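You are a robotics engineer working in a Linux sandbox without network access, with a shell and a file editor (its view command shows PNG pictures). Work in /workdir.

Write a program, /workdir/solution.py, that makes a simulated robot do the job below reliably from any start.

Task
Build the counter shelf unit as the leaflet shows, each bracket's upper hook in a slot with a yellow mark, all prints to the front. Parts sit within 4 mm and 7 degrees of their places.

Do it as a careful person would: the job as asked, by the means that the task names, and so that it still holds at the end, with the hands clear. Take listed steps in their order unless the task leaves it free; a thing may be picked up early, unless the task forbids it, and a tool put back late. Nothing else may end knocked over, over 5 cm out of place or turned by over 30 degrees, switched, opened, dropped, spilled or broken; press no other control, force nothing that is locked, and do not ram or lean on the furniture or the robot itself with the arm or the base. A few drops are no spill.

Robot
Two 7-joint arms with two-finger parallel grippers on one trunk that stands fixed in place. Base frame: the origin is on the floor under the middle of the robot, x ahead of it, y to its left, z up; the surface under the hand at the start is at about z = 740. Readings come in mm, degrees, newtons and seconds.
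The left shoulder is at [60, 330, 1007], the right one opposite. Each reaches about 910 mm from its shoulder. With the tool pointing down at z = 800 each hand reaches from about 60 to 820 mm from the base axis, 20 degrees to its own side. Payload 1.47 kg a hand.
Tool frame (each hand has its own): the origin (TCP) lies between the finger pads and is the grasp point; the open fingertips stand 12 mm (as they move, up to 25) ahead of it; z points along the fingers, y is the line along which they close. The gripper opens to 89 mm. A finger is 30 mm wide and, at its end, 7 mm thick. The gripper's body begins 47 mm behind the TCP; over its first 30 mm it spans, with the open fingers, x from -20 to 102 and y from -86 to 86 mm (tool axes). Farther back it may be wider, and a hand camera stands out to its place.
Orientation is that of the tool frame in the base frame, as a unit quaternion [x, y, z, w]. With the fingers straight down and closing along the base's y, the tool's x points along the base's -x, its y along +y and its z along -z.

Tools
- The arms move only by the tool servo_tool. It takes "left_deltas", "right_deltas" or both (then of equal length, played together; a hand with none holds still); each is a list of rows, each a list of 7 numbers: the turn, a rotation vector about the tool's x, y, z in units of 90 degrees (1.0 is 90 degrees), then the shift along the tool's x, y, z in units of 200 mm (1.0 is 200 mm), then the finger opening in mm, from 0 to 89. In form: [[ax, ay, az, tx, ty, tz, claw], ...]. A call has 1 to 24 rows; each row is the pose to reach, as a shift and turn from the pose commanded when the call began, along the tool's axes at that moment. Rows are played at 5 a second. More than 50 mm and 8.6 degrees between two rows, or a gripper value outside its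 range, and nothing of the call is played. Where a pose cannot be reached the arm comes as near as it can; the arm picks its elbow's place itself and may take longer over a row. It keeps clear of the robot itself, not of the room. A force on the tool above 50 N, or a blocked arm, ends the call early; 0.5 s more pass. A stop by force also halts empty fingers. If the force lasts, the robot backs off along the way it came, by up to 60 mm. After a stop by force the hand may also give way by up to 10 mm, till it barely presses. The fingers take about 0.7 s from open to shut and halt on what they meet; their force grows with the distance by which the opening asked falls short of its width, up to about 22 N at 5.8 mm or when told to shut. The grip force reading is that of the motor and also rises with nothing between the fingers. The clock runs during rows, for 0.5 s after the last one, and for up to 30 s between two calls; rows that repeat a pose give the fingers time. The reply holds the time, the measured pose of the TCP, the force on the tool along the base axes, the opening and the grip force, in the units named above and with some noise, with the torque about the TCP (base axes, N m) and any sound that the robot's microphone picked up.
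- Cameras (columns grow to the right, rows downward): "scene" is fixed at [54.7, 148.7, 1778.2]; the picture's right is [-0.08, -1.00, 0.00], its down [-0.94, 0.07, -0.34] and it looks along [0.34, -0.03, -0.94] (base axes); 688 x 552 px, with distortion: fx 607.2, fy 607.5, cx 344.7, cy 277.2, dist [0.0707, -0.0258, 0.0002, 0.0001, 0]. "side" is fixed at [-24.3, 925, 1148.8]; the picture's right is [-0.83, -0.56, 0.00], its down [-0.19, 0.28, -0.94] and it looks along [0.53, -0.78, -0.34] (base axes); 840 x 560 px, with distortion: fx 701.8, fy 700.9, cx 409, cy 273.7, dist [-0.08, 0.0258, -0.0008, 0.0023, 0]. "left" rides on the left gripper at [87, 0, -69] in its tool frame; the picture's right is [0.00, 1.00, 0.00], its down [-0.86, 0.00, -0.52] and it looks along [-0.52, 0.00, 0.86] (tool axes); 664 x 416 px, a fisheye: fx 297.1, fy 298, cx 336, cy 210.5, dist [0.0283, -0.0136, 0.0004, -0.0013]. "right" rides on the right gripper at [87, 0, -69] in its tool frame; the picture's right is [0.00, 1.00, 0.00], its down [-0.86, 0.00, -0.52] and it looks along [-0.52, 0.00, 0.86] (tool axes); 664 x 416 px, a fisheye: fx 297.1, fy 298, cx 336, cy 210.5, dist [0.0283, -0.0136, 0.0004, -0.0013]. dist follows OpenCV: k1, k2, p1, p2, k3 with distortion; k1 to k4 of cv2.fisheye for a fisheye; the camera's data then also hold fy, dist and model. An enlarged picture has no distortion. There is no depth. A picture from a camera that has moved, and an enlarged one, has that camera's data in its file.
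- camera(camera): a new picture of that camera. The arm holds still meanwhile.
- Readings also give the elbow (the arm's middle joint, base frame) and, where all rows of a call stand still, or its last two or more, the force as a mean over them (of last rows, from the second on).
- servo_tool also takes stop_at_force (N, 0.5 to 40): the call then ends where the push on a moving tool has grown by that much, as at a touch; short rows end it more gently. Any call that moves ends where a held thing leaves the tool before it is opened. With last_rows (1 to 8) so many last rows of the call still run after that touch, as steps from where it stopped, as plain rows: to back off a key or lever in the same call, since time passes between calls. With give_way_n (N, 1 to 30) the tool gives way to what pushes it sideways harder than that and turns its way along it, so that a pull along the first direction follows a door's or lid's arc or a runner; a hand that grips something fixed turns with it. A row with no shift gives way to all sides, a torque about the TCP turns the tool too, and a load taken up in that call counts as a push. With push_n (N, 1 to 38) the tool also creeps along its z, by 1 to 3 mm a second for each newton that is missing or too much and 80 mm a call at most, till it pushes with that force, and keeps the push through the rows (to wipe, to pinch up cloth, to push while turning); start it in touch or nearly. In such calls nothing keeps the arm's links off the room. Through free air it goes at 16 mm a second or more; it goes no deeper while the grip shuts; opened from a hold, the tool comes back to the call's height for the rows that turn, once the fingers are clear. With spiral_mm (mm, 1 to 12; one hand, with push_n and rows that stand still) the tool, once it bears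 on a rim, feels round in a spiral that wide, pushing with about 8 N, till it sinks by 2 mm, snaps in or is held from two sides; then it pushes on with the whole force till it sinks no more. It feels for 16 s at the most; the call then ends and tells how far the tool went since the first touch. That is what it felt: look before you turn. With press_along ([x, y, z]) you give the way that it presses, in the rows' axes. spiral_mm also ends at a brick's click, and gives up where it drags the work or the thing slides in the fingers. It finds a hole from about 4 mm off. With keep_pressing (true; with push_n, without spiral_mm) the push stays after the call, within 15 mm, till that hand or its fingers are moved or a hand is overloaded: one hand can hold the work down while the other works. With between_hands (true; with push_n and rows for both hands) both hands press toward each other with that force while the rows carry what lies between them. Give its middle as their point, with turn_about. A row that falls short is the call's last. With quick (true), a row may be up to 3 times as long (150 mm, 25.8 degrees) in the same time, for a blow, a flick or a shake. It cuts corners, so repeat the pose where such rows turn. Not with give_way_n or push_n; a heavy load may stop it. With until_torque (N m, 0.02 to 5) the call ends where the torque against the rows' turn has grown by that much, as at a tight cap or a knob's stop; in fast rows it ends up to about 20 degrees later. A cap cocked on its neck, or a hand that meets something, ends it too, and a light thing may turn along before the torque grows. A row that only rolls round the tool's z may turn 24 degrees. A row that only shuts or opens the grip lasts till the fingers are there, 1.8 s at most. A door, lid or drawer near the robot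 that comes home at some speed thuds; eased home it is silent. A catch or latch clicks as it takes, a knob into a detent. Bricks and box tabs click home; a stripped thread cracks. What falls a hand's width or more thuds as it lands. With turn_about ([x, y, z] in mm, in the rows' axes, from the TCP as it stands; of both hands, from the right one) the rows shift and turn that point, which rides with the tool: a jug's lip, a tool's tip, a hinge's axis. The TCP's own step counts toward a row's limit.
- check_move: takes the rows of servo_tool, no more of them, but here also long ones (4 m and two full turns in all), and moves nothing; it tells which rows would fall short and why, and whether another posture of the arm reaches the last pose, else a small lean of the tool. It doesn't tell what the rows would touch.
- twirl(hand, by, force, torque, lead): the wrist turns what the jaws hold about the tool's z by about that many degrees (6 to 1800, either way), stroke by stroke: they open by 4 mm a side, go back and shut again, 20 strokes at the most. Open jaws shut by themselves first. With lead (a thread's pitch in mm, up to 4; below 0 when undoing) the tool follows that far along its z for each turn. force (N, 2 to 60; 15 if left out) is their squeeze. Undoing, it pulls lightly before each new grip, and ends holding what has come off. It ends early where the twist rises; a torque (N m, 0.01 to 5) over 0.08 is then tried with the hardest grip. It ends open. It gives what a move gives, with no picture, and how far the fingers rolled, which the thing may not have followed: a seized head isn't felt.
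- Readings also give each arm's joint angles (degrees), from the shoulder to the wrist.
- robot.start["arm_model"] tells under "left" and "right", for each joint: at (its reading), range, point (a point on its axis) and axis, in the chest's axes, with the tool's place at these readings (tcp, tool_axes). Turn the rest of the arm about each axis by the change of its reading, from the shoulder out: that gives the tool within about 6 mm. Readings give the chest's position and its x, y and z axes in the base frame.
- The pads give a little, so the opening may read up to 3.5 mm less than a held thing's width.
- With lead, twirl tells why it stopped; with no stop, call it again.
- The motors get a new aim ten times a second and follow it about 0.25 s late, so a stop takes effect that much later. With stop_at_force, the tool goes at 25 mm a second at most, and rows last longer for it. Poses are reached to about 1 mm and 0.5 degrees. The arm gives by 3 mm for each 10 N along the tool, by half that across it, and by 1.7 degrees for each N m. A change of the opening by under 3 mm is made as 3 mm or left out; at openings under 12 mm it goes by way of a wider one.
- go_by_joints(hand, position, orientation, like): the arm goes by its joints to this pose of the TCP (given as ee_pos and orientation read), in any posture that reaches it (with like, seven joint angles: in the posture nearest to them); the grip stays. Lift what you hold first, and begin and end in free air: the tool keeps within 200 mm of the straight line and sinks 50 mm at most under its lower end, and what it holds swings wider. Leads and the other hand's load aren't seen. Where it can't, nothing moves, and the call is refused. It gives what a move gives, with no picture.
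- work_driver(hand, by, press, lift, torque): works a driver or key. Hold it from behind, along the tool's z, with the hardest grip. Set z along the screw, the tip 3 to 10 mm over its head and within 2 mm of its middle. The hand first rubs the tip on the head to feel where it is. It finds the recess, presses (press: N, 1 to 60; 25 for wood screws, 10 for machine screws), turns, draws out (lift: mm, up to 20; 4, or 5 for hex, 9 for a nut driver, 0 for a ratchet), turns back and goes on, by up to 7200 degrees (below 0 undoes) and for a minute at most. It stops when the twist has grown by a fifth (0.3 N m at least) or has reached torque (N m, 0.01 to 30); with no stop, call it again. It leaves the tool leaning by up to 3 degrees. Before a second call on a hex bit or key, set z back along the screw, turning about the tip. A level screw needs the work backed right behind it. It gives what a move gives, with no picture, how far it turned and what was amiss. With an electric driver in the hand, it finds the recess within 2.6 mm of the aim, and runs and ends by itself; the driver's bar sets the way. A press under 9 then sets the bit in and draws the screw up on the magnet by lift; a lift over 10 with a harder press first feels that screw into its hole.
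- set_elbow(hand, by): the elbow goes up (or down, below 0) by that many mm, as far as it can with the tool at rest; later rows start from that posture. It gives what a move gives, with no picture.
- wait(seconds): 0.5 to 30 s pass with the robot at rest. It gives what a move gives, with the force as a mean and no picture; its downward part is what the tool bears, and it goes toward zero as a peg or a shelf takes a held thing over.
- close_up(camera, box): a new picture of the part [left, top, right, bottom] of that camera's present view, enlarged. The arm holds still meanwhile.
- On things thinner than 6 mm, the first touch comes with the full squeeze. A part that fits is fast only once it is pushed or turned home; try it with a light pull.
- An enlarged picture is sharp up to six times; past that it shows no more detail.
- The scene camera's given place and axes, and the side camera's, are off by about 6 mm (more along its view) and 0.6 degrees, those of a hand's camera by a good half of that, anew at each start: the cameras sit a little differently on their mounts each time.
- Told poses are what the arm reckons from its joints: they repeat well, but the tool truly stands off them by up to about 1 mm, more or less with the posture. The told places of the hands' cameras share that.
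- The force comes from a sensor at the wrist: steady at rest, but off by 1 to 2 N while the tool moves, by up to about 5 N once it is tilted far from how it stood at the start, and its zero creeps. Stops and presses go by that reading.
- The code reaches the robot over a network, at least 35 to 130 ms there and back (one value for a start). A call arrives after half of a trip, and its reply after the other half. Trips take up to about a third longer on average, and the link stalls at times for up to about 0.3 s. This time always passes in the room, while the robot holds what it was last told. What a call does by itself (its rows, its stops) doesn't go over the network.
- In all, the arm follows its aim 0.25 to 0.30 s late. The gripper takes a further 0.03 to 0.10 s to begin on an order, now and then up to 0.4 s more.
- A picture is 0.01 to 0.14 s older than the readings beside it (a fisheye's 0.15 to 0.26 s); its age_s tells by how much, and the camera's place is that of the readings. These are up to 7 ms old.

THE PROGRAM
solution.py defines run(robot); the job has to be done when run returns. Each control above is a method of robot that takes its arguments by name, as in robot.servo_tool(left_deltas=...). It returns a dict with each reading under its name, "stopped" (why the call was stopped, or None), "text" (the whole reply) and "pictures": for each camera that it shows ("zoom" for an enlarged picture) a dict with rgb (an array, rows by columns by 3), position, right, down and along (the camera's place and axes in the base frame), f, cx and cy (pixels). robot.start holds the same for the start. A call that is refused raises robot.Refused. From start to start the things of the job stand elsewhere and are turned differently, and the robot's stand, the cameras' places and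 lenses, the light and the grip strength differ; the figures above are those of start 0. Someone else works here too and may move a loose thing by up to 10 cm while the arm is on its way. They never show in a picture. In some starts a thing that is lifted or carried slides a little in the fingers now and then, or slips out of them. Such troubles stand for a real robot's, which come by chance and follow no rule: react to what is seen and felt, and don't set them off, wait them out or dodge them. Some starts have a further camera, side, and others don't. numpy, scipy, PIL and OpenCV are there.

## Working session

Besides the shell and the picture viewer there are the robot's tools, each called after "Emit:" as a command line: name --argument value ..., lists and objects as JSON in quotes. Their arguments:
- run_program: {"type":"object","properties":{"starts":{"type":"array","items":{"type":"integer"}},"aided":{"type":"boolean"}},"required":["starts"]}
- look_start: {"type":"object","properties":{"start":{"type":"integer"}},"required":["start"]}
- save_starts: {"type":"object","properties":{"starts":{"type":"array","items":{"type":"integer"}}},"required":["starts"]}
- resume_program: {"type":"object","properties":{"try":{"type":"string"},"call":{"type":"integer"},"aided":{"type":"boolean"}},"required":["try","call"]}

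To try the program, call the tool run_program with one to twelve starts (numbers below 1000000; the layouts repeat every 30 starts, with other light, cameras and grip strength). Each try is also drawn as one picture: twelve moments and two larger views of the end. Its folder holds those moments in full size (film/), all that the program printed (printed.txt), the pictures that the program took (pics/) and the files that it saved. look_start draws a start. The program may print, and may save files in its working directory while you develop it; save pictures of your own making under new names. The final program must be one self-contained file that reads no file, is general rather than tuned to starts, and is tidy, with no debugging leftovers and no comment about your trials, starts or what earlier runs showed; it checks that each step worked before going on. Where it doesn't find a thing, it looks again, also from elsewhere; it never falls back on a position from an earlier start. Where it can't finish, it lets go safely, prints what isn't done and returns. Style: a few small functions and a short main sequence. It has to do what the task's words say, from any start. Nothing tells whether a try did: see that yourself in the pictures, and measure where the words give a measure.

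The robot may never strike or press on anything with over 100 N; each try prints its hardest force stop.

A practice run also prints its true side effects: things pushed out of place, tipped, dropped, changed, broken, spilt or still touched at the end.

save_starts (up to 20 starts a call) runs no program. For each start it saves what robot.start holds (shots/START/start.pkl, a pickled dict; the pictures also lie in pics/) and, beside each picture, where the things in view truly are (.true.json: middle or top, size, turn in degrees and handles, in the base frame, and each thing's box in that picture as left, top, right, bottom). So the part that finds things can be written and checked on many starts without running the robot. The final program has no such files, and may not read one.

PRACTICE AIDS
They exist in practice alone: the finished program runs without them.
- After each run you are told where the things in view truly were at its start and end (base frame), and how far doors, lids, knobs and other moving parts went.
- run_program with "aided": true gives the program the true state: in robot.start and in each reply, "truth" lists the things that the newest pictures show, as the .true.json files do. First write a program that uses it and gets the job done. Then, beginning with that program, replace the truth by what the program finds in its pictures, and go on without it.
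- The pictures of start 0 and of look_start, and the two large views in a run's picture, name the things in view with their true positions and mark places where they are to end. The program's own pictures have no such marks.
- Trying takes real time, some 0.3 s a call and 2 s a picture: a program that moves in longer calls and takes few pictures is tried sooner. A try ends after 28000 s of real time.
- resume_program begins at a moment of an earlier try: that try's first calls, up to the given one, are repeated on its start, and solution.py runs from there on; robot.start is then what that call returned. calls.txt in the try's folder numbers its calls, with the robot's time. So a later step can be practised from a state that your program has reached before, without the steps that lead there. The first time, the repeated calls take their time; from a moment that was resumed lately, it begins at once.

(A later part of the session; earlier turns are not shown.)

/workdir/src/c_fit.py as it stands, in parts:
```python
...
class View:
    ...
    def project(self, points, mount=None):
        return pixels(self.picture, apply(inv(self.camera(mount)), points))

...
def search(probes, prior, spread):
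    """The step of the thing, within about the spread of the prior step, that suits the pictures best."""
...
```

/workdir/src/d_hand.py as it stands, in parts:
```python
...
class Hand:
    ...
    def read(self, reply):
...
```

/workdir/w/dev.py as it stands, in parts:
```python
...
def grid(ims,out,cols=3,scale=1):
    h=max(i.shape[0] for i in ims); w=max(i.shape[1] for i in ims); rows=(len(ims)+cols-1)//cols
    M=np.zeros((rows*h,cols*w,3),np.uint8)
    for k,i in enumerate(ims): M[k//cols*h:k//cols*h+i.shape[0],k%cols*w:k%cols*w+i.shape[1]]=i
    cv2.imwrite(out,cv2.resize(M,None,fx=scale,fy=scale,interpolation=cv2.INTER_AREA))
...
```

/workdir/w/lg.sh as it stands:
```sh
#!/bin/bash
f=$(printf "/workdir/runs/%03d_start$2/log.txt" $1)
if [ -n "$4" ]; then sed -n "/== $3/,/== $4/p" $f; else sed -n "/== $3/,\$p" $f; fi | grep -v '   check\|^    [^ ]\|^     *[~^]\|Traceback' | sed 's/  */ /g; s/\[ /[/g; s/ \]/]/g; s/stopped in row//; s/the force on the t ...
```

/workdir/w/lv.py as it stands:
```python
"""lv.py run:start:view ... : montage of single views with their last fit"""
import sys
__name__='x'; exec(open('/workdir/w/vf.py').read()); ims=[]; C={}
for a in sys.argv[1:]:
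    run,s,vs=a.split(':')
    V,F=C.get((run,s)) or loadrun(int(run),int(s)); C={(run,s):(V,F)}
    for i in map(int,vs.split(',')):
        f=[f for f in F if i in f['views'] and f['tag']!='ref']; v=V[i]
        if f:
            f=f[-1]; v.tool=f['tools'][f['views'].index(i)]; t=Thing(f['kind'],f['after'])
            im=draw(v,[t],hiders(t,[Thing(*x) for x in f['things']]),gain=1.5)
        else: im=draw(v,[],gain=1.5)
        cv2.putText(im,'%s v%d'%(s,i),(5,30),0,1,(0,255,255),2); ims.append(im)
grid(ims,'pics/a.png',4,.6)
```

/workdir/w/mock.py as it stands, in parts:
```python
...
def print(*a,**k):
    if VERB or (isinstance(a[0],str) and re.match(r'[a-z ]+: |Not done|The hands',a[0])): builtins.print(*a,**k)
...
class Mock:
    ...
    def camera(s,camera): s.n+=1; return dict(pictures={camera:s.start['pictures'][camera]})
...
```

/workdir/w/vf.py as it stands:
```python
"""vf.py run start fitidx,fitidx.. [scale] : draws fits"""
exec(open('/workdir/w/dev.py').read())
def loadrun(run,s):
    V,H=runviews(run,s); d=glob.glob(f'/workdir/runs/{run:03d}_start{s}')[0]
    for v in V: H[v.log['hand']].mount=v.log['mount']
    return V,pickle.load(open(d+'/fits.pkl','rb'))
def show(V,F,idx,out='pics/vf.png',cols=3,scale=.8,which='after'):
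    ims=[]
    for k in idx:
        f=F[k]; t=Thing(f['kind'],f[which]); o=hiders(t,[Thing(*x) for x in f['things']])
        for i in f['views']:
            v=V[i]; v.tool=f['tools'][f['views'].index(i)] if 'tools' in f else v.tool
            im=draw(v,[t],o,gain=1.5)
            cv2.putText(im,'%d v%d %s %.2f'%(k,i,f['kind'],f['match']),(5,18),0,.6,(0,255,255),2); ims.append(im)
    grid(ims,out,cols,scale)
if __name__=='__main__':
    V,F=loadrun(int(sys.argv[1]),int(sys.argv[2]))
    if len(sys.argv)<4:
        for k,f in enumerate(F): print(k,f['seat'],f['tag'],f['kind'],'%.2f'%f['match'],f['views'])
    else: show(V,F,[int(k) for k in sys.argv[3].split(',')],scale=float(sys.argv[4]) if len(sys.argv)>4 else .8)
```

View /workdir/pics/a.png

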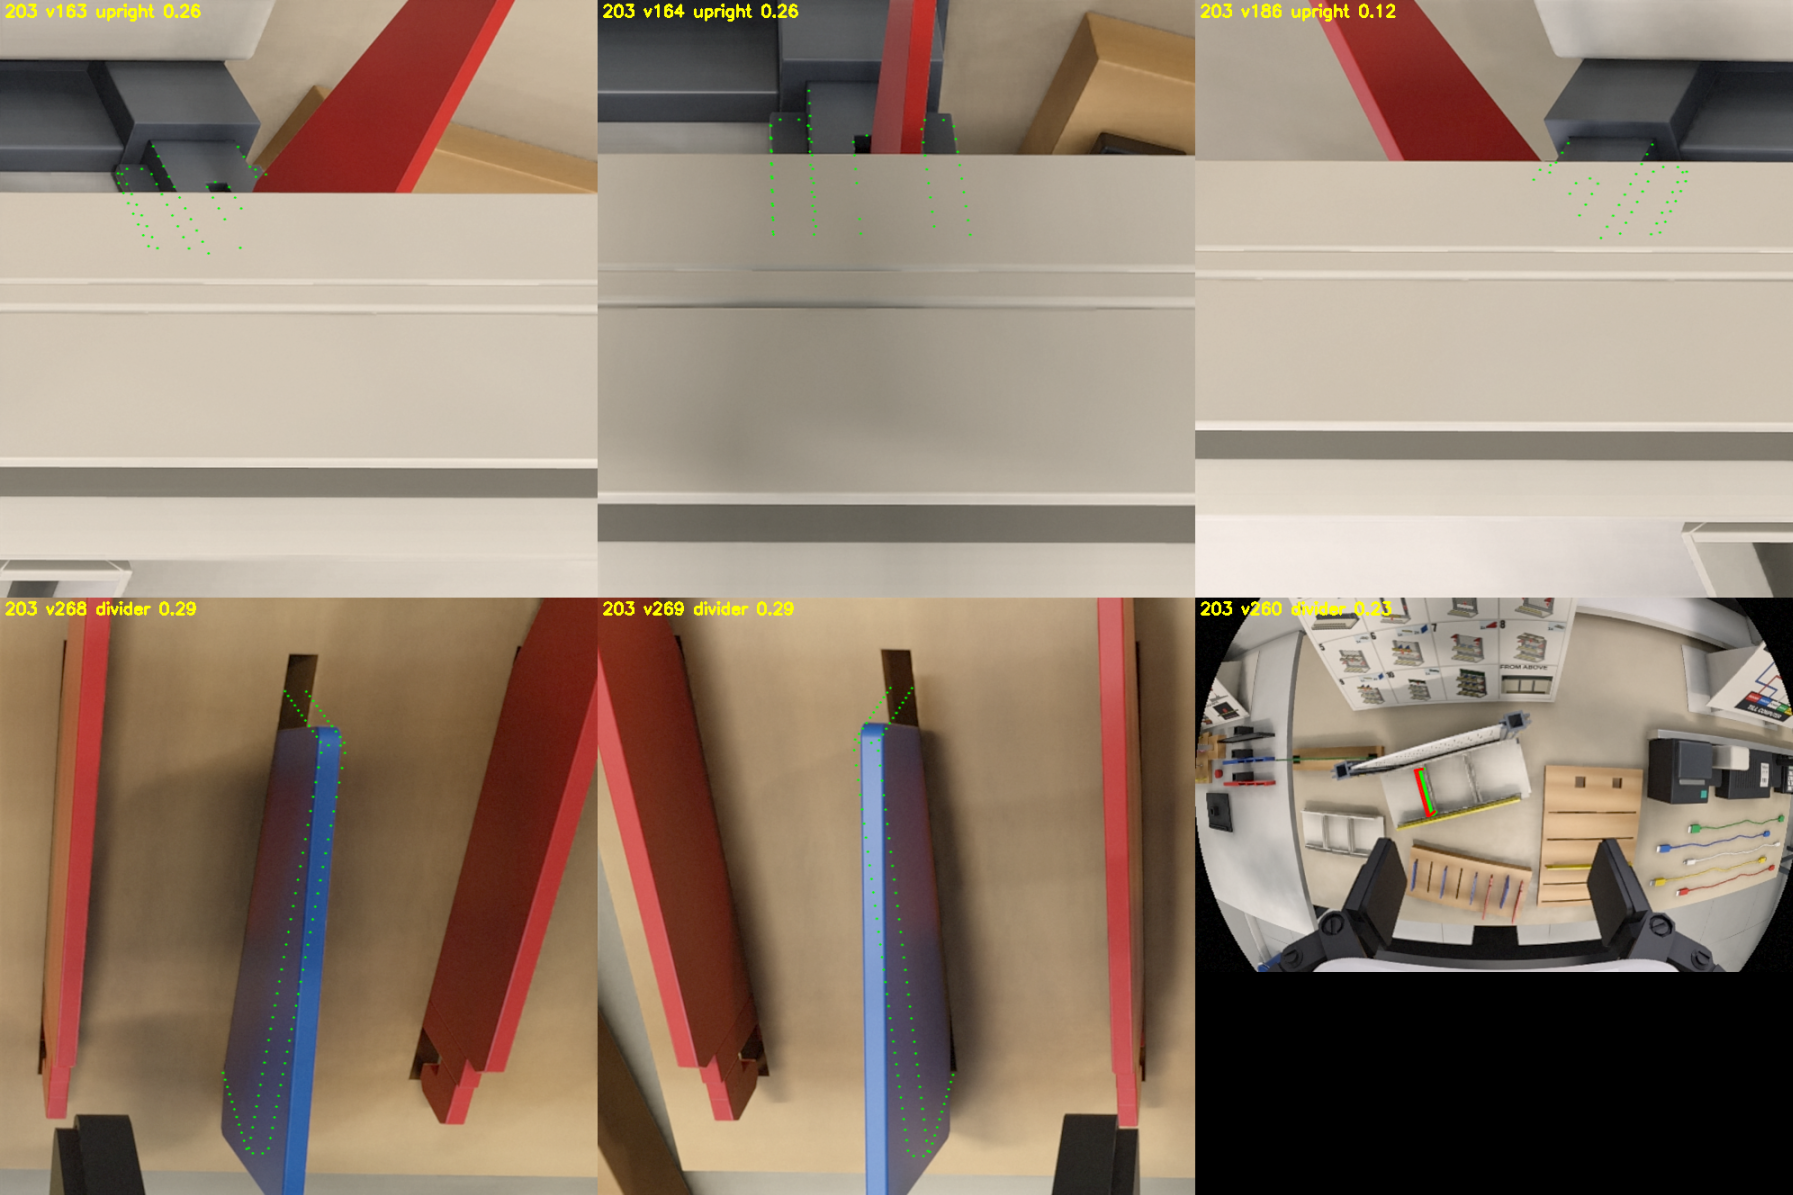

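```bash
cd /workdir && w/lg.sh 39 205 "lower right bracket" | grep -v "felt\|stop:\|slide.*None\|stray\|fit ref\|fit held\| at \[" | sed "s/^\[(.*\] {/LIST {/" | awk '/== lower shelf/{p=1} /== upper left bracket/{p=0} !p' | head -62
```

```text
== lower right bracket call 693 t 1023.7 cpu 210
 plan left 32.4 [-64.38 0. 9.16 169.14 -0. 61.56] 16 0.0
 inspect bracket [(0.73, 0.0), (0.36, 0.0)]
 fit bracket 0.74 [-0.02 -0.04 0.12 0.07 -0.11 -0.04] v [108, 109]
 plan left 32.3 [-64.38 0. 9.16 169.14 -0. 61.56] 16 0.0
 fit bracket 0.74 [-0.3 0.55 -0.8 0.07 -0.26 0.09] v [110, 111]
 fit bracket 0.78 [0.09 -0.13 0.03 -0.12 -0.01 0.03] v [112]
 gripped 2.8 [0.5 0.5 -0.1] [0.03 -0. 0.05 -0. -0.11 -0.]
 DROP bracket ('carry', 5) [366. 160. 938.]
lower right bracket: the bracket was made to fall
 fit seated bracket 0.22 [0.72 -1.08 4.82 0.6 1.55 5.14] v [121, 120, 116, 122, 118]
[('pla', 0.61, 479, -142, 748), ('sma', 0.6, 366, 139, 752), ('hol', 0.64, 615, 397, 749), ('she', 0.52, 381, 400, 756), ('she', 0.48, 507, 404, 757), ('fen', 0.52, 344, -142, 761), ('fen', 0.47, 429,
 inspect bracket [(0.7, 0.0), (0.4, 0.0), (0.48, 0.0), (0.29, 0.0)]
 fit bracket 0.70 [-0. 0. -0. 0.01 -0. 0.] v [123, 124, 125]
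 plan right 11.8 [-6.41 0. 15.08 177.27 0. -31.26] 23 5.9166556643697925
 fit bracket 0.72 [0.72 0.85 -1.42 0.09 0.17 -0.01] v [126, 127]
 fit bracket 0.72 [-0.03 -0.21 -0.1 0.09 -0.04 0.05] v [128]
 gripped 7.2 [0.1 0.3 3.1] [-0.55 -0. 1.85 -0. -0.13 -0.]
lower right bracket: the bracket slipped from the fingers
 gone bracket 0.255859026458596 4.134234503106102
 fit seated bracket 0.22 [0.83 -0.73 4.28 -0.24 0.11 6.02] v [137, 136, 132, 138, 134]
[('pla', 0.61, 479, -142, 748), ('sma', 0.6, 366, 139, 752), ('hol', 0.64, 615, 397, 749), ('she', 0.52, 381, 400, 756), ('she', 0.48, 507, 404, 757), ('fen', 0.52, 344, -142, 761), ('fen', 0.47, 429,
 gone fence 0.5513907224899661 7.201786839781122
 fit seated bracket 0.20 [-0.16 -1.03 0.16 -1.22 -1.26 -4.2] v [137, 142, 147, 141, 146]
[('pla', 0.61, 479, -142, 748), ('sma', 0.6, 366, 139, 752), ('hol', 0.64, 615, 397, 749), ('she', 0.52, 381, 400, 756), ('she', 0.48, 507, 404, 757), ('fen', 0.52, 344, -142, 761), ('div', 0.52, 361,
 gone fence 0.5171173341519233 7.295271130658129
 gone fence 0.44740918915989386 16.196171033664932
 fit seated bracket 0.19 [0.42 -1.38 -1.17 -1.79 -1.38 -3.68] v [137, 157, 142, 147, 156]
[('pla', 0.61, 479, -142, 748), ('sma', 0.6, 366, 139, 752), ('hol', 0.64, 615, 397, 749), ('she', 0.52, 381, 400, 756), ('she', 0.48, 507, 404, 757), ('div', 0.52, 361, 188, 764), ('div', 0.53, 355, 
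 plan left 34.4 [-62.22 -0. 6.7 0. 175. 0.] 16 0.0
 inspect bracket [(0.76, 0.0), (0.35, 0.0)]
 fit bracket 0.76 [-0.01 0. -0. -0.02 0.01 0.] v [159, 160]
 plan left 34.2 [-62.22 -0. 6.7 0. 175. 0.] 16 0.0
 fit bracket 0.76 [-0.23 0.41 -0.13 0.09 -0.05 -0.08] v [161, 162]
 fit bracket 0.79 [-0.04 -0.04 -0.02 -0.07 -0.09 0.01] v [163]
 gripped 2.8 [0.5 0.2 0.3] [-0.14 0. 0.26 0. -0.14 0.]
 fit upright 0.73 [-0.11 -0.4 0.39 0.03 -0.12 -0.06] v [164, 165]
 fit seated bracket 0.78 [-1.2 0.56 -0.07 -0.24 -1.38 0.01] v [169, 170]
[('pla', 0.61, 479, -142, 748), ('sma', 0.6, 366, 139, 752), ('hol', 0.64, 615, 397, 749), ('she', 0.52, 381, 400, 756), ('she', 0.48, 507, 404, 757), ('div', 0.52, 361, 188, 764), ('div', 0.53, 355, 
[('pla', 0.61, 479, -142, 748), ('sma', 0.6, 366, 139, 752), ('hol', 0.64, 615, 397, 749), ('she', 0.52, 381, 400, 756), ('she', 0.48, 507, 404, 757), ('div', 0.52, 361, 188, 764), ('div', 0.53, 355, 
[('pla', 0.61, 479, -142, 748), ('sma', 0.6, 366, 139, 752), ('hol', 0.64, 615, 397, 749), ('she', 0.52, 381, 400, 756), ('she', 0.48, 507, 404, 757), ('div', 0.52, 361, 188, 764), ('div', 0.53, 355, 
== upper left bracket call 2164 t 3171.3 cpu 816
upper left bracket: no bracket is within reach
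 fit seated bracket 0.30 [-0.34 1.26 3.37 3.23 1.56 1.29] v [391, 386, 390, 385, 393]
[('sma', 0.6, 366, 139, 752), ('hol', 0.64, 615, 397, 749), ('she', 0.52, 381, 400, 756), ('div', 0.52, 361, 188, 764), ('div', 0.48, 369, 127, 764), ('hea', 0.57, 673, 447, 770), ('fen', 0.55, 435, -
 fit seated bracket 0.32 [0.74 -1.37 1.36 0.09 0.94 -1.01] v [391, 396, 401, 386, 390]
[('sma', 0.6, 366, 139, 752), ('hol', 0.64, 615, 397, 749), ('she', 0.52, 381, 400, 756), ('div', 0.52, 361, 188, 764), ('div', 0.48, 369, 127, 764), ('hea', 0.57, 673, 447, 770), ('fen', 0.55, 435, -
 unwind left [-118.2, -12.1, 65.7, 87.1, 11.9, 92.8, -11.7] [15. -7. -52. 87. -6. 92. 2.]
 fit seated bracket 0.26 [-0.48 -0.69 -0.4 2.22 0.27 -1.39] v [391, 411, 396, 401, 386]
[('sma', 0.6, 366, 139, 752), ('hol', 0.64, 615, 397, 749), ('she', 0.52, 381, 400, 756), ('div', 0.52, 361, 188, 764), ('div', 0.48, 369, 127, 764), ('hea', 0.57, 673, 447, 770), ('fen', 0.55, 435, -
upper left bracket: no bracket is within reach
 fit seated bracket 0.31 [0.04 0.67 2.68 3.85 0.92 0.3] v [421, 416, 420, 415, 423]
[('sma', 0.6, 366, 139, 752), ('hol', 0.64, 615, 397, 749), ('she', 0.52, 381, 400, 756), ('div', 0.52, 361, 188, 764), ('div', 0.48, 369, 127, 764), ('hea', 0.57, 673, 447, 770), ('fen', 0.55, 435, -
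 fit seated bracket 0.28 [-0.18 -1.2 -0.69 0.17 -0.26 -1.56] v [421, 426, 431, 416, 420]
[('sma', 0.6, 366, 139, 752), ('hol', 0.64, 615, 397, 749), ('she', 0.52, 381, 400, 756), ('div', 0.52, 361, 188, 764), ('div', 0.48, 369, 127, 764), ('hea', 0.57, 673, 447, 770), ('fen', 0.55, 435, -
 fit seated bracket 0.26 [0.06 0.62 -0.23 0.76 -0.82 2.81] v [421, 441, 426, 431, 416]
[('sma', 0.6, 366, 139, 752), ('hol', 0.64, 615, 397, 749), ('she', 0.52, 381, 400, 756), ('div', 0.52, 361, 188, 764), ('div', 0.48, 369, 127, 764), ('hea', 0.57, 673, 447, 770), ('fen', 0.55, 435, -
upper left bracket: no bracket is within reach
 fit seated bracket 0.31 [0.01 1.69 3.74 3.72 0.89 0.7] v [451, 446, 450, 445, 453]
[('sma', 0.6, 366, 139, 752), ('hol', 0.64, 615, 397, 749), ('she', 0.52, 381, 400, 756), ('div', 0.52, 361, 188, 764), ('div', 0.48, 369, 127, 764), ('hea', 0.57, 673, 447, 770), ('fen', 0.55, 435, -
 fit seated bracket 0.25 [0.12 -0.43 0.1 -0.63 -0.11 -1.32] v [451, 461, 456, 446, 450]
[('sma', 0.6, 366, 139, 752), ('hol', 0.64, 615, 397, 749), ('she', 0.52, 381, 400, 756), ('div', 0.52, 361, 188, 764), ('div', 0.48, 369, 127, 764), ('hea', 0.57, 673, 447, 770), ('fen', 0.55, 435, -
```

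View /workdir/runs/039_start205/film.png

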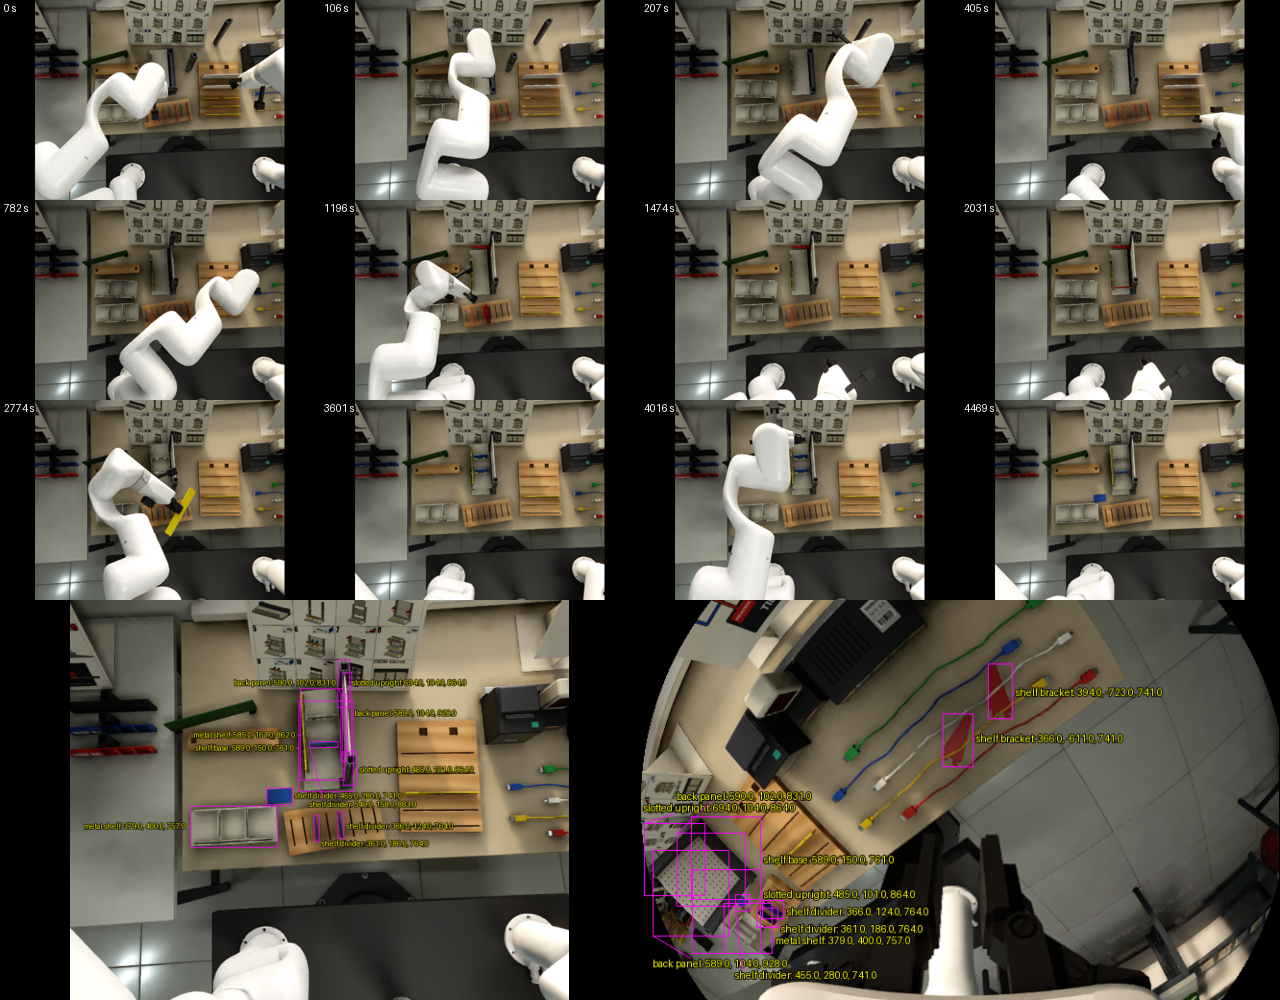

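```bash
cd /workdir && python3 - <<'E'
import re,glob
for f in sorted(glob.glob('runs/03[49]_start*/log.txt')):
    L=open(f).read().split('\n'); out=[]
    for i,l in enumerate(L):
        if 'DROP' in l or 'slipped from' in l:
            kind=re.search(r'(upright|fence|panel|divider|bracket|shelf|header)',l.split(':')[-1]).group(1); best=None
            for m in L[i+1:i+80]:
                g=re.match(r'   stray (\w+) (\S+) (\S+) \[.*\] \[(.*)\]',m)
                if g and g.group(1)==kind:
                    s,mm=float(g.group(2)),float(g.group(3))
                    if not best or mm+.6*s>best[1]+.6*best[0]: best=(s,mm)
                if m.startswith("[('"): break
            if best: out.append('%s %.2f/%.2f'%(kind[:3],*best))
    print(f[5:17],' | '.join(out))
E
grep -n "stop:" runs/039_start205/log.txt | grep -v "changed by as much" | head; grep -n "stop:" runs/039_start*/log.txt | grep -v "changed by as much\|force on the tool changed" | cut -c1-150 | head -20
```

```text
034_start150 upr 0.29/0.62
034_start175 
034_start178 
034_start181 bra 0.48/0.47 | div 0.66/0.63 | div 0.91/0.74 | bra 0.40/0.44 | bra 0.74/0.69
034_start182 upr 0.43/0.52 | fen 0.70/0.76 | pan 0.59/0.80 | bra 0.74/0.63
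034_start184 fen 0.61/0.61 | bra 0.40/0.55 | div 0.71/0.73
034_start187 upr 0.42/0.56 | fen 0.63/0.57 | fen 0.71/0.75 | she 0.61/0.52 | hea 0.31/0.56
034_start190 fen 0.79/0.72 | she 0.53/0.49 | div 0.82/0.70
034_start194 upr 0.37/0.63 | pan 0.75/0.79
034_start197 fen 0.52/0.61 | pan 0.58/0.73
034_start200 pan 0.70/0.87 | bra 0.49/0.50 | fen 0.60/0.76 | div 0.80/0.75 | div 0.78/0.78 | div 0.70/0.75 | hea 0.45/0.61
039_start201 div 0.80/0.70 | bra 0.53/0.50 | bra 0.78/0.66 | fen 0.47/0.60 | div 0.89/0.79
039_start203 pan 0.19/0.65 | pan 0.64/0.79 | bra 0.42/0.53 | she 0.37/0.49 | div 0.55/0.61 | div 0.55/0.56 | div 0.56/0.55
039_start205 pan 0.40/0.52 | bra 0.54/0.53 | bra 0.08/0.49 | she 0.69/0.49 | fen 0.54/0.69
039_start210 upr 0.41/0.56 | pan 0.30/0.65 | pan 0.63/0.82 | fen 0.84/0.68 | fen 0.82/0.74
039_start211 upr 0.47/0.56 | pan 0.57/0.79 | fen 0.50/0.64 | bra 0.61/0.58
039_start213 upr 0.38/0.60 | fen 0.72/0.56 | she 0.57/0.58
039_start216 pan 0.55/0.75 | pan 0.63/0.79 | pan 0.57/0.74
039_start219 fen 0.82/0.59 | fen 0.77/0.71 | div 0.69/0.65 | she 0.66/0.53 | she 0.66/0.54 | div 0.48/0.63
039_start224 div 0.13/0.36 | div 0.16/0.52 | fen 0.57/0.62 | fen 0.62/0.73 | fen 0.69/0.70
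039_start227 pan 0.62/0.67 | bra 0.44/0.56 | hea 0.46/0.63
039_start230 fen 0.64/0.59 | pan 0.15/0.22
98:   [457] stop: stopped in row 13 (left hand): the held thing left the tool; the commanded pose 
207:   [816] stop: stopped in row 4 (right hand): the held thing left the tool; the commanded pose 
runs/039_start203/log.txt:277:   [1582] stop: stopped in row 1 (right hand): the held thing left the tool; the commanded pose 
runs/039_start205/log.txt:98:   [457] stop: stopped in row 13 (left hand): the held thing left the tool; the commanded pose 
runs/039_start205/log.txt:207:   [816] stop: stopped in row 4 (right hand): the held thing left the tool; the commanded pose 
runs/039_start210/log.txt:554:   [2002] stop: stopped in row 2 (right hand): the force on the tool passed its limit at 50 N (t
runs/039_start210/log.txt:591:   [2173] stop: stopped in row 1 (right hand): the held thing left the tool; the commanded pose 
runs/039_start216/log.txt:125:   [550] stop: stopped in row 22 (right hand): the held thing left the tool; the commanded pose
runs/039_start216/log.txt:147:   [634] stop: stopped in row 8 (left hand): the held thing left the tool; the commanded pose i
runs/039_start219/log.txt:88:   [434] stop: stopped in row 6 (left hand): the held thing left the tool; the commanded pose i
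runs/039_start219/log.txt:453:   [1885] stop: stopped in row 9 (left hand): the held thing left the tool; the commanded pose i
runs/039_start224/log.txt:434:   [1887] stop: stopped in row 7 (right hand): the held thing left the tool; the commanded pose 
runs/039_start224/log.txt:569:   [2438] stop: stopped in row 5 (left hand): the held thing left the tool; the commanded pose i
runs/039_start224/log.txt:596:   [2543] stop: stopped in row 11 (left hand): the held thing left the tool; the commanded pose 
```

```bash
cd /workdir && f() { w/lg.sh 39 $1 "$2" | grep -v "felt\|stop:\|stray\|fit ref\|fit held\| at \[\|^\[(" ; }; f 211 "upper right bracket" | sed -n 8,26p; echo; f 216 "upper panel" | sed -n 8,52p; echo; f 230 "upper panel" | head -16
```

```text
 gripped 3.0 [0.2 -0.6 0.1] [0.26 -0. -0.2 -0. -0.26 0.]
 DROP bracket ('carry', 8) [398. 224. 994.]
upper right bracket: the bracket was made to fall
 fit seated bracket 0.25 [-0.72 -2.3 0.42 -1.28 0.12 3.21] v [253, 252, 248, 250, 254]
 inspect bracket [(0.64, 0.0), (0.27, 0.0), (0.51, 0.0), (0.29, 0.0)]
 fit bracket 0.63 [0. -0. -0.01 -0.01 0.01 -0.] v [255, 256, 257]
 slide 12.8 ('left', array([397.55, 254.7 , 780.35, 102.65, 121.85, -22.76]), array([0., 50., 0.]), array([428.67, 260.62, 741.5 , -75.01, 59.49, -59.49]))
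 slid [0.05 49. -12.05] [-0.6 -2.5 3.3]
 inspect bracket [(0.31, 0.0), (0.22, 0.0), (0.28, 0.0), (0.2, 0.0)]
 fit bracket 0.30 [0.02 -0. -0. 0. 0.07 -0.01] v [258, 259, 260]
upper right bracket: the bracket is not where it was
 gone bracket 0.2843875640170704 5.671726681697071
 fit seated bracket 0.28 [1.89 -1.16 0.25 1.27 0.85 4.78] v [269, 268, 264, 270, 266]
 inspect bracket [(0.7, 0.0), (0.26, 0.0), (0.53, 0.0), (0.29, 0.0)]
 fit bracket 0.70 [0. 0. -0. 0.01 0. 0.] v [271, 272, 273]
 slide inf None
 slide inf None
 slide inf None
upper right bracket: no bracket is within reach

 fit seated panel 0.50 [0.08 2.06 -2.61 0.13 -0.16 0.07] v [78, 73, 77, 76, 72]
 inspect panel [(0.68, 0.0)]
 fit panel 0.68 [-0. 0. 0. 0. 0. -0.] v [81, 82, 83]
 slide -0.5 None
 slide -0.5 None
 slide -0.5 None
 plan right 12.4 [-22.05 0. 111.63 166.3 0. -68.88] 27 9.899494936611664
 short right [-2. -3. -2. -0. -0. 0.] [35.2, 46.5, -28.5, 73.8, 55.8, 75.1, 125.6]
 fit panel 0.72 [1.18 0.08 0.74 -0.87 -0.06 0.15] v [84, 85]
 fit panel 0.78 [0.02 0.31 -0.41 0.13 0.13 0.03] v [86]
 gripped 5.5 [3.4 -0.3 6.2] [3.9 -0. 6.11 0. 0.6 0.]
upper panel: the panel slipped from the fingers
 fit seated panel 0.51 [-0.04 0.43 -0.95 -0.03 -0.06 -0.02] v [94, 89, 93, 92, 88]
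 inspect panel [(0.6, 0.0)]
 fit panel 0.60 [-0. -0. 0. -0. 0. 0.] v [97, 98, 99]
 slide 20.0 None
 slide 20.0 None
 slide 20.0 None
 plan left 35.5 [-104.99 -0. 72.75 -0. 90. 0.] 27 9.899494936611664
 fit panel 0.77 [0.54 0.45 0.25 0. -0.1 0.] v [100, 101]
 fit panel 0.73 [0.21 -0.06 0.02 -0.07 -0.06 0.04] v [102]
 gripped 8.2 [-2.6 -0.5 5.8] [0.92 0. 1.14 -0. -0.17 -0.]
upper panel: the panel slipped from the fingers
 fit seated panel 0.56 [0.17 0.79 -1.43 0.29 -0.13 0.07] v [110, 105, 109, 104, 108]
 inspect panel [(0.67, 0.0)]
 fit panel 0.67 [-0. -0. -0. -0. 0. -0.] v [113, 114, 115]
 slide 36.8 ('right', array([605.72, -34.75, 789.96, 153.39, -94.19, -0.]), array([-23.29, -86.93, 0.]), array([529.3 , -124.17, 758.9 , 54.39, 88.58, 88.58]))
 slid [-24.02 -86.55 -5.16] [0.5 1.2 3.]
 inspect panel [(0.61, 0.0)]
 fit panel 0.61 [0. -0. 0. 0. 0. 0.] v [116, 117, 118]
 slide 34.2 ('right', array([577.05, -88.71, 789.38, 95.91, 152.32, 0.]), array([5.18, -19.32, 0.]), array([538.48, -128.98, 758.9 , -79.53, 50.08, -50.08]))
 short left [-2. -2. 3. 0. -0. -0.] [-23.3, -4.5, -17.7, 87.7, -1.6, 91.7, -1.2]
 slid [5.65 -18.29 -4.48] [-0.2 1.2 3.8]
 inspect panel [(0.67, 0.0)]
 fit panel 0.67 [-0. -0. 0. -0. 0. -0.] v [119, 120, 121]
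 slide 26.5 None
 plan right 39.4 [104.99 0. 0. 127.28 0. -127.28] 27 9.899494936611664
 unwind left [-62.0, -4.5, 18.6, 87.3, 1.5, 91.4, -3.7] [15. -7. -52. 87. -6. 92. 2.]
upper panel: no free path
 slide 26.5 None
 slide 26.5 None
 slide 26.5 None
 plan right 39.4 [104.99 0. 0. 127.28 0. -127.28] 27 9.899494936611664
upper panel: no free path
 slide 26.5 None

== upper panel call 1048 t 1546.7 cpu 493
 plan left 55.5 [-40.07 0. 108.49 180. 0. 0.] 23 5.9166556643697925
 fit panel 0.25 [0.46 1.83 -0.05 -2.87 0.06 2.16] v [178, 179]
upper panel: the panel is not where it was
 gone panel 0.3632866340104919 0.5241803841272366
 fit seated panel 0.39 [-0.32 -0.65 3.35 -0.35 -0.13 -0.13] v [188, 183, 187, 186, 189]
 plan left 30.2 [0. 0. 84.49 180. 0. 0.] 23 0.0
 fit panel 0.31 [-1.02 -1.35 -0.38 1.24 -0.01 -0.06] v [190, 191]
upper panel: the panel is not where it was
 gone panel 0.43634662901047094 1.2190029560850253
 fit seated panel 0.42 [-2.75 -0.58 3.53 -0.74 -0.16 0.03] v [200, 199, 195, 197, 201]
 fit seated panel 0.31 [-0.27 -0.22 -0.07 0.51 -0.23 -0.18] v [202, 203, 204]
 inspect panel [(0.43, 0.0)]
 fit panel 0.43 [-0.01 0. -0.01 -0.01 0. 0.] v [205, 206, 207]
upper panel: the place of the upper panel is out of reach
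upper panel: the place of the upper panel is out of reach
```

```bash
cd /workdir && OMP_NUM_THREADS=1 python3 w/lv.py 39:211:255,271,272,273 39:216:81,86,97,102,113,120 39:230:178,205; w/lg.sh 39 230 "lower panel" "upper panel" | grep -v "felt\|stop:\|fit ref\|fit held\| at \[\|^\[(" | sed -n 6,40p | grep -v "stray.* 0.1[0-9] 0.[0-3]"
```

```text
 DROP panel ('carry', 9) [528. 112. 1098.]
lower panel: the panel was made to fall
 fit seated panel 0.18 [0.08 0.86 -2.61 -0.23 0.15 -0.23] v [114, 113, 109, 108, 115]
 fit seated panel 0.22 [0.35 -1.41 -2.71 0.64 0.04 0.03] v [118, 114, 113, 119, 123]
 unwind left [-120.5, -13.2, 66.7, 86.9, 13.2, 93.2, -12.9] [15. -7. -52. 87. -6. 92. 2.]
 stray panel 0.26 0.64 [441. -141. 792.] [451. -143. 796.]
 stray panel 0.20 0.64 [438. -150. 795.] [441. -145. 797.]
 fit seated panel 0.15 [-0.04 0.66 -0.09 0.92 -0.04 -0.43] v [118, 133, 134, 114, 113]
 plan left 33.7 [-11.28 -0. 88.08 -0. -160. -0.] 23 0.0
 fit panel 0.42 [0.94 0.39 0.87 0.65 0.05 0.03] v [136, 137]
 fit panel 0.79 [-0. -0.01 -0.01 -0.15 -0. -0.03] v [138]
 gripped 2.9 [0. 0.9 0.3] [0.07 0. -0.09 0. 0.28 0.]
 fit upright 0.69 [-0.39 -1.55 0.07 -0.49 0.15 0.16] v [139, 140]
```

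View /workdir/pics/a.png

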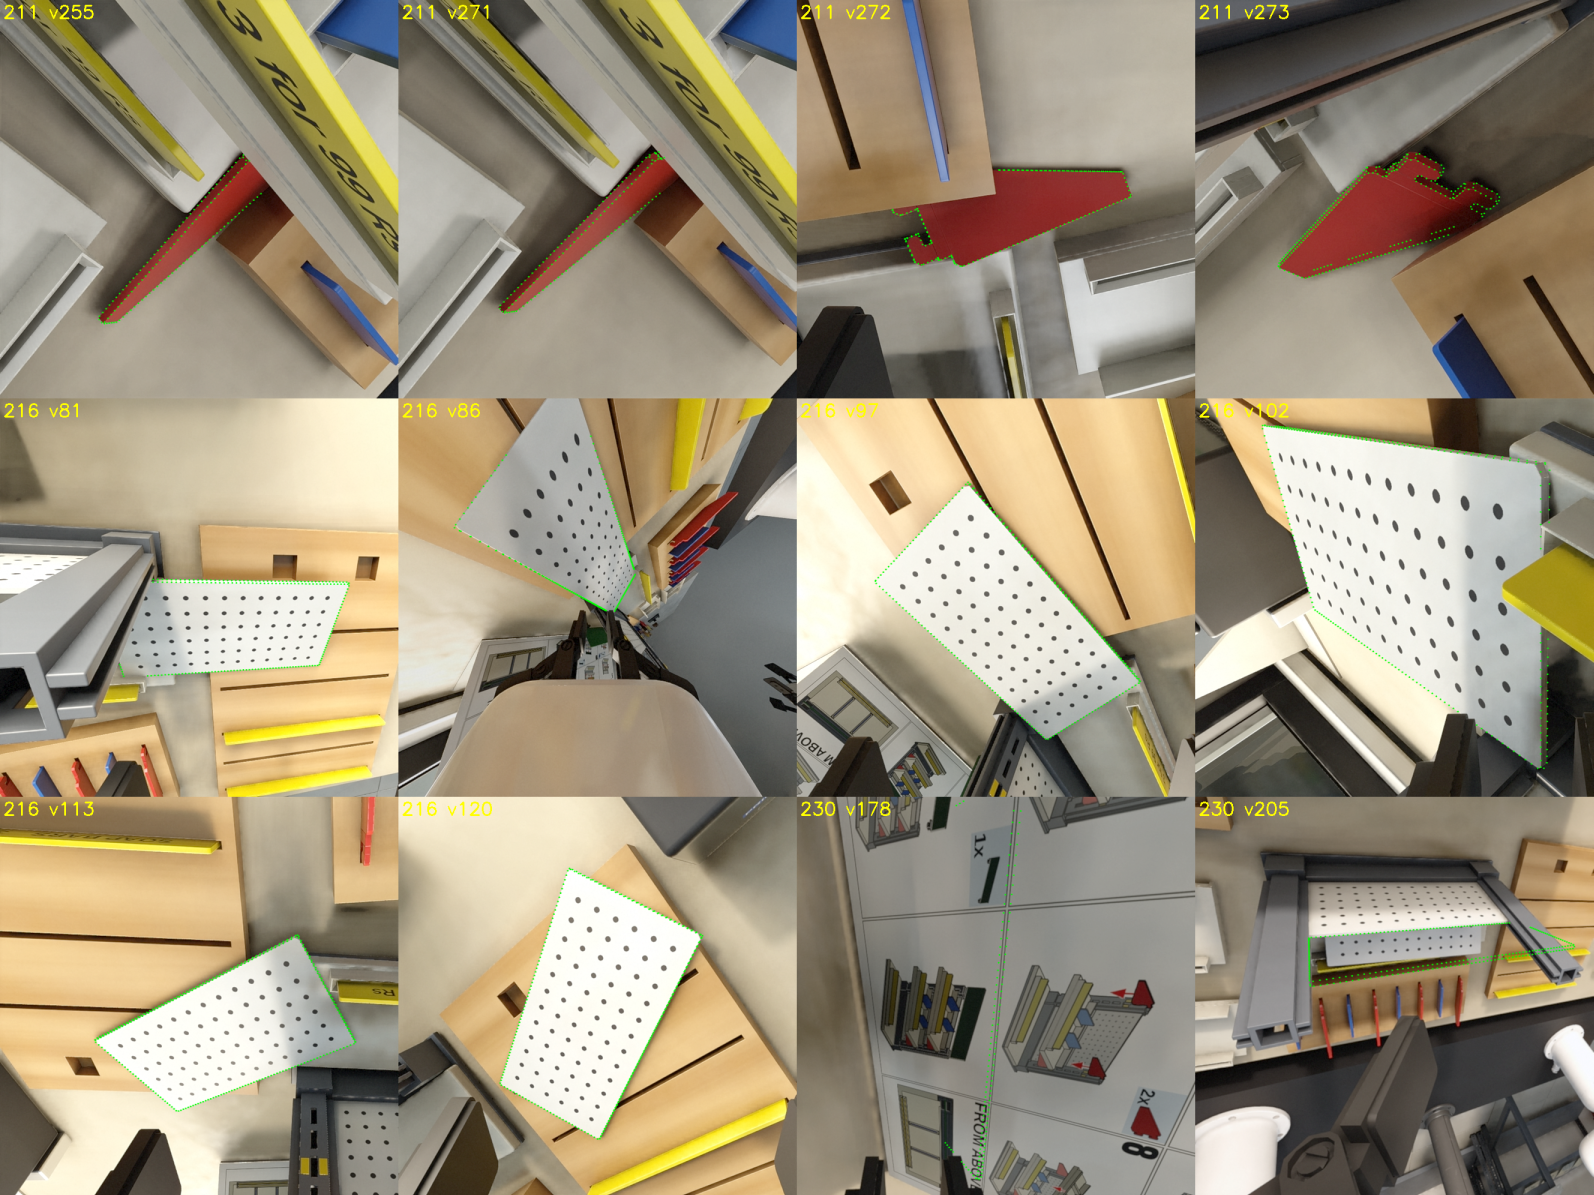

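```bash
cd /workdir && cat w/dev.py | head -40; cat > /tmp/t2.py <<'E'
__name__='x'; exec(open('/workdir/w/vf.py').read())
ims=[]
for s,idx,p in ((230,range(106,116),(470,110,777)),(224,range(143,153),(545,-10,862))):
    V,F=loadrun(39,s); vs=sorted(idx,key=lambda i:norm(V[i].camera()[:3,3]-p))[:5]
    for i in vs:
        u,w=V[i].project(np.array([p]))[0].astype(int); im=np.pad(V[i].picture['rgb'],((90,90),(90,90),(0,0)))[w:w+180,u:u+180,::-1]
        im=cv2.resize(im,None,fx=2,fy=2,interpolation=cv2.INTER_CUBIC).copy(); cv2.putText(im,str(i),(5,18),0,.6,(0,255,255),2); ims.append(im)
grid(ims,'pics/a.png',5,.85)
E
OMP_NUM_THREADS=1 python3 /tmp/t2.py
```

```text
"""offline helpers: exec the src files and wrap recorded pictures"""
import sys,glob,json,pickle,re,numpy as np,cv2
np.set_printoptions(precision=2,suppress=True,linewidth=200)
for f in sorted(glob.glob('/workdir/src/*.py')): exec(compile(open(f).read(),f,'exec'))
def loadpic(path):
    p=json.load(open(path[:-4]+'.json')); p['rgb']=cv2.imread(path)[:,:,::-1].copy(); return p
class FakeHand:
    def __init__(s,m=None): s.mount=np.zeros(6) if m is None else np.array(m,float)
def toldframe(p): return frame(p['position'],[p[k] for k in('right','down','along')])
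def oldview(run,n,base,hand,opening=89):
    g=lambda n:loadpic(glob.glob(f'/workdir/runs/{run:03d}_*/pics/{n:03d}_*.png')[0])
    return View(g(n),hand,toldframe(g(base))@inv(CAMERA),opening)
def draw(view,things,others=(),scale=1,gain=1.0,hand=False):
    im=view.picture['rgb'][:,:,::-1].astype(float); im=(255*(im/255)**(1/gain)).astype(np.uint8)
    im=cv2.resize(im,None,fx=scale,fy=scale,interpolation=cv2.INTER_CUBIC)
    for t in things:
        e=apply(t.pose,t.shape.edges).mean(1); s=view.sees(e,[*things,*others]); uv=(view.project(e[s])+.5)*scale-.5
        for u,v in uv: cv2.circle(im,(int(u*16),int(v*16)),int(12*max(1,scale**.5)),(255,0,255) if t.kind in('header',) else (0,255,0),-1,cv2.LINE_AA,4)
    if hand:
        for b in view.blocks[0][1]:
            for a,c in wires(*b.T):
                uv=(view.project(apply(view.tool,np.linspace(a,c,12)))+.5)*scale-.5
                cv2.polylines(im,[np.clip(uv,-5000,5000).astype(np.int32)],False,(0,255,255),1)
    return im
def grid(ims,out,cols=3,scale=1):
    h=max(i.shape[0] for i in ims); w=max(i.shape[1] for i in ims); rows=(len(ims)+cols-1)//cols
    M=np.zeros((rows*h,cols*w,3),np.uint8)
    for k,i in enumerate(ims): M[k//cols*h:k//cols*h+i.shape[0],k%cols*w:k%cols*w+i.shape[1]]=i
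    cv2.imwrite(out,cv2.resize(M,None,fx=scale,fy=scale,interpolation=cv2.INTER_AREA))
def runviews(run,start=None,use='tcp'):
    d=glob.glob(f'/workdir/runs/{run:03d}_start{"*" if start is None else start}')[0]
    L=pickle.load(open(d+'/views.pkl','rb')); files=[f for f in sorted(glob.glob(d+'/pics/*.png'),key=lambda f:int(f.split('/')[-1].split('_')[0])) if not f.split('/')[-1].startswith('000_')]
    H={'left':FakeHand(),'right':FakeHand()}; out=[]
    for l,f in list(zip(L,files))[:globals().get("NMAX")]:
        p=dict(l['pic']); p['rgb']=cv2.imread(f)[:,:,::-1].copy(); H[l['hand']].name=l['hand']
        v=View(p,H[l['hand']],l['tool'],l.get('blocks') or [(l['tool'],finger_boxes(l['opening']))]); v.log=l; v.tag=l['tag']; v.file=f
        if use=='cam': v.tool=toldframe(p)@inv(CAMERA)
        out.append(v)
    return out,H
```

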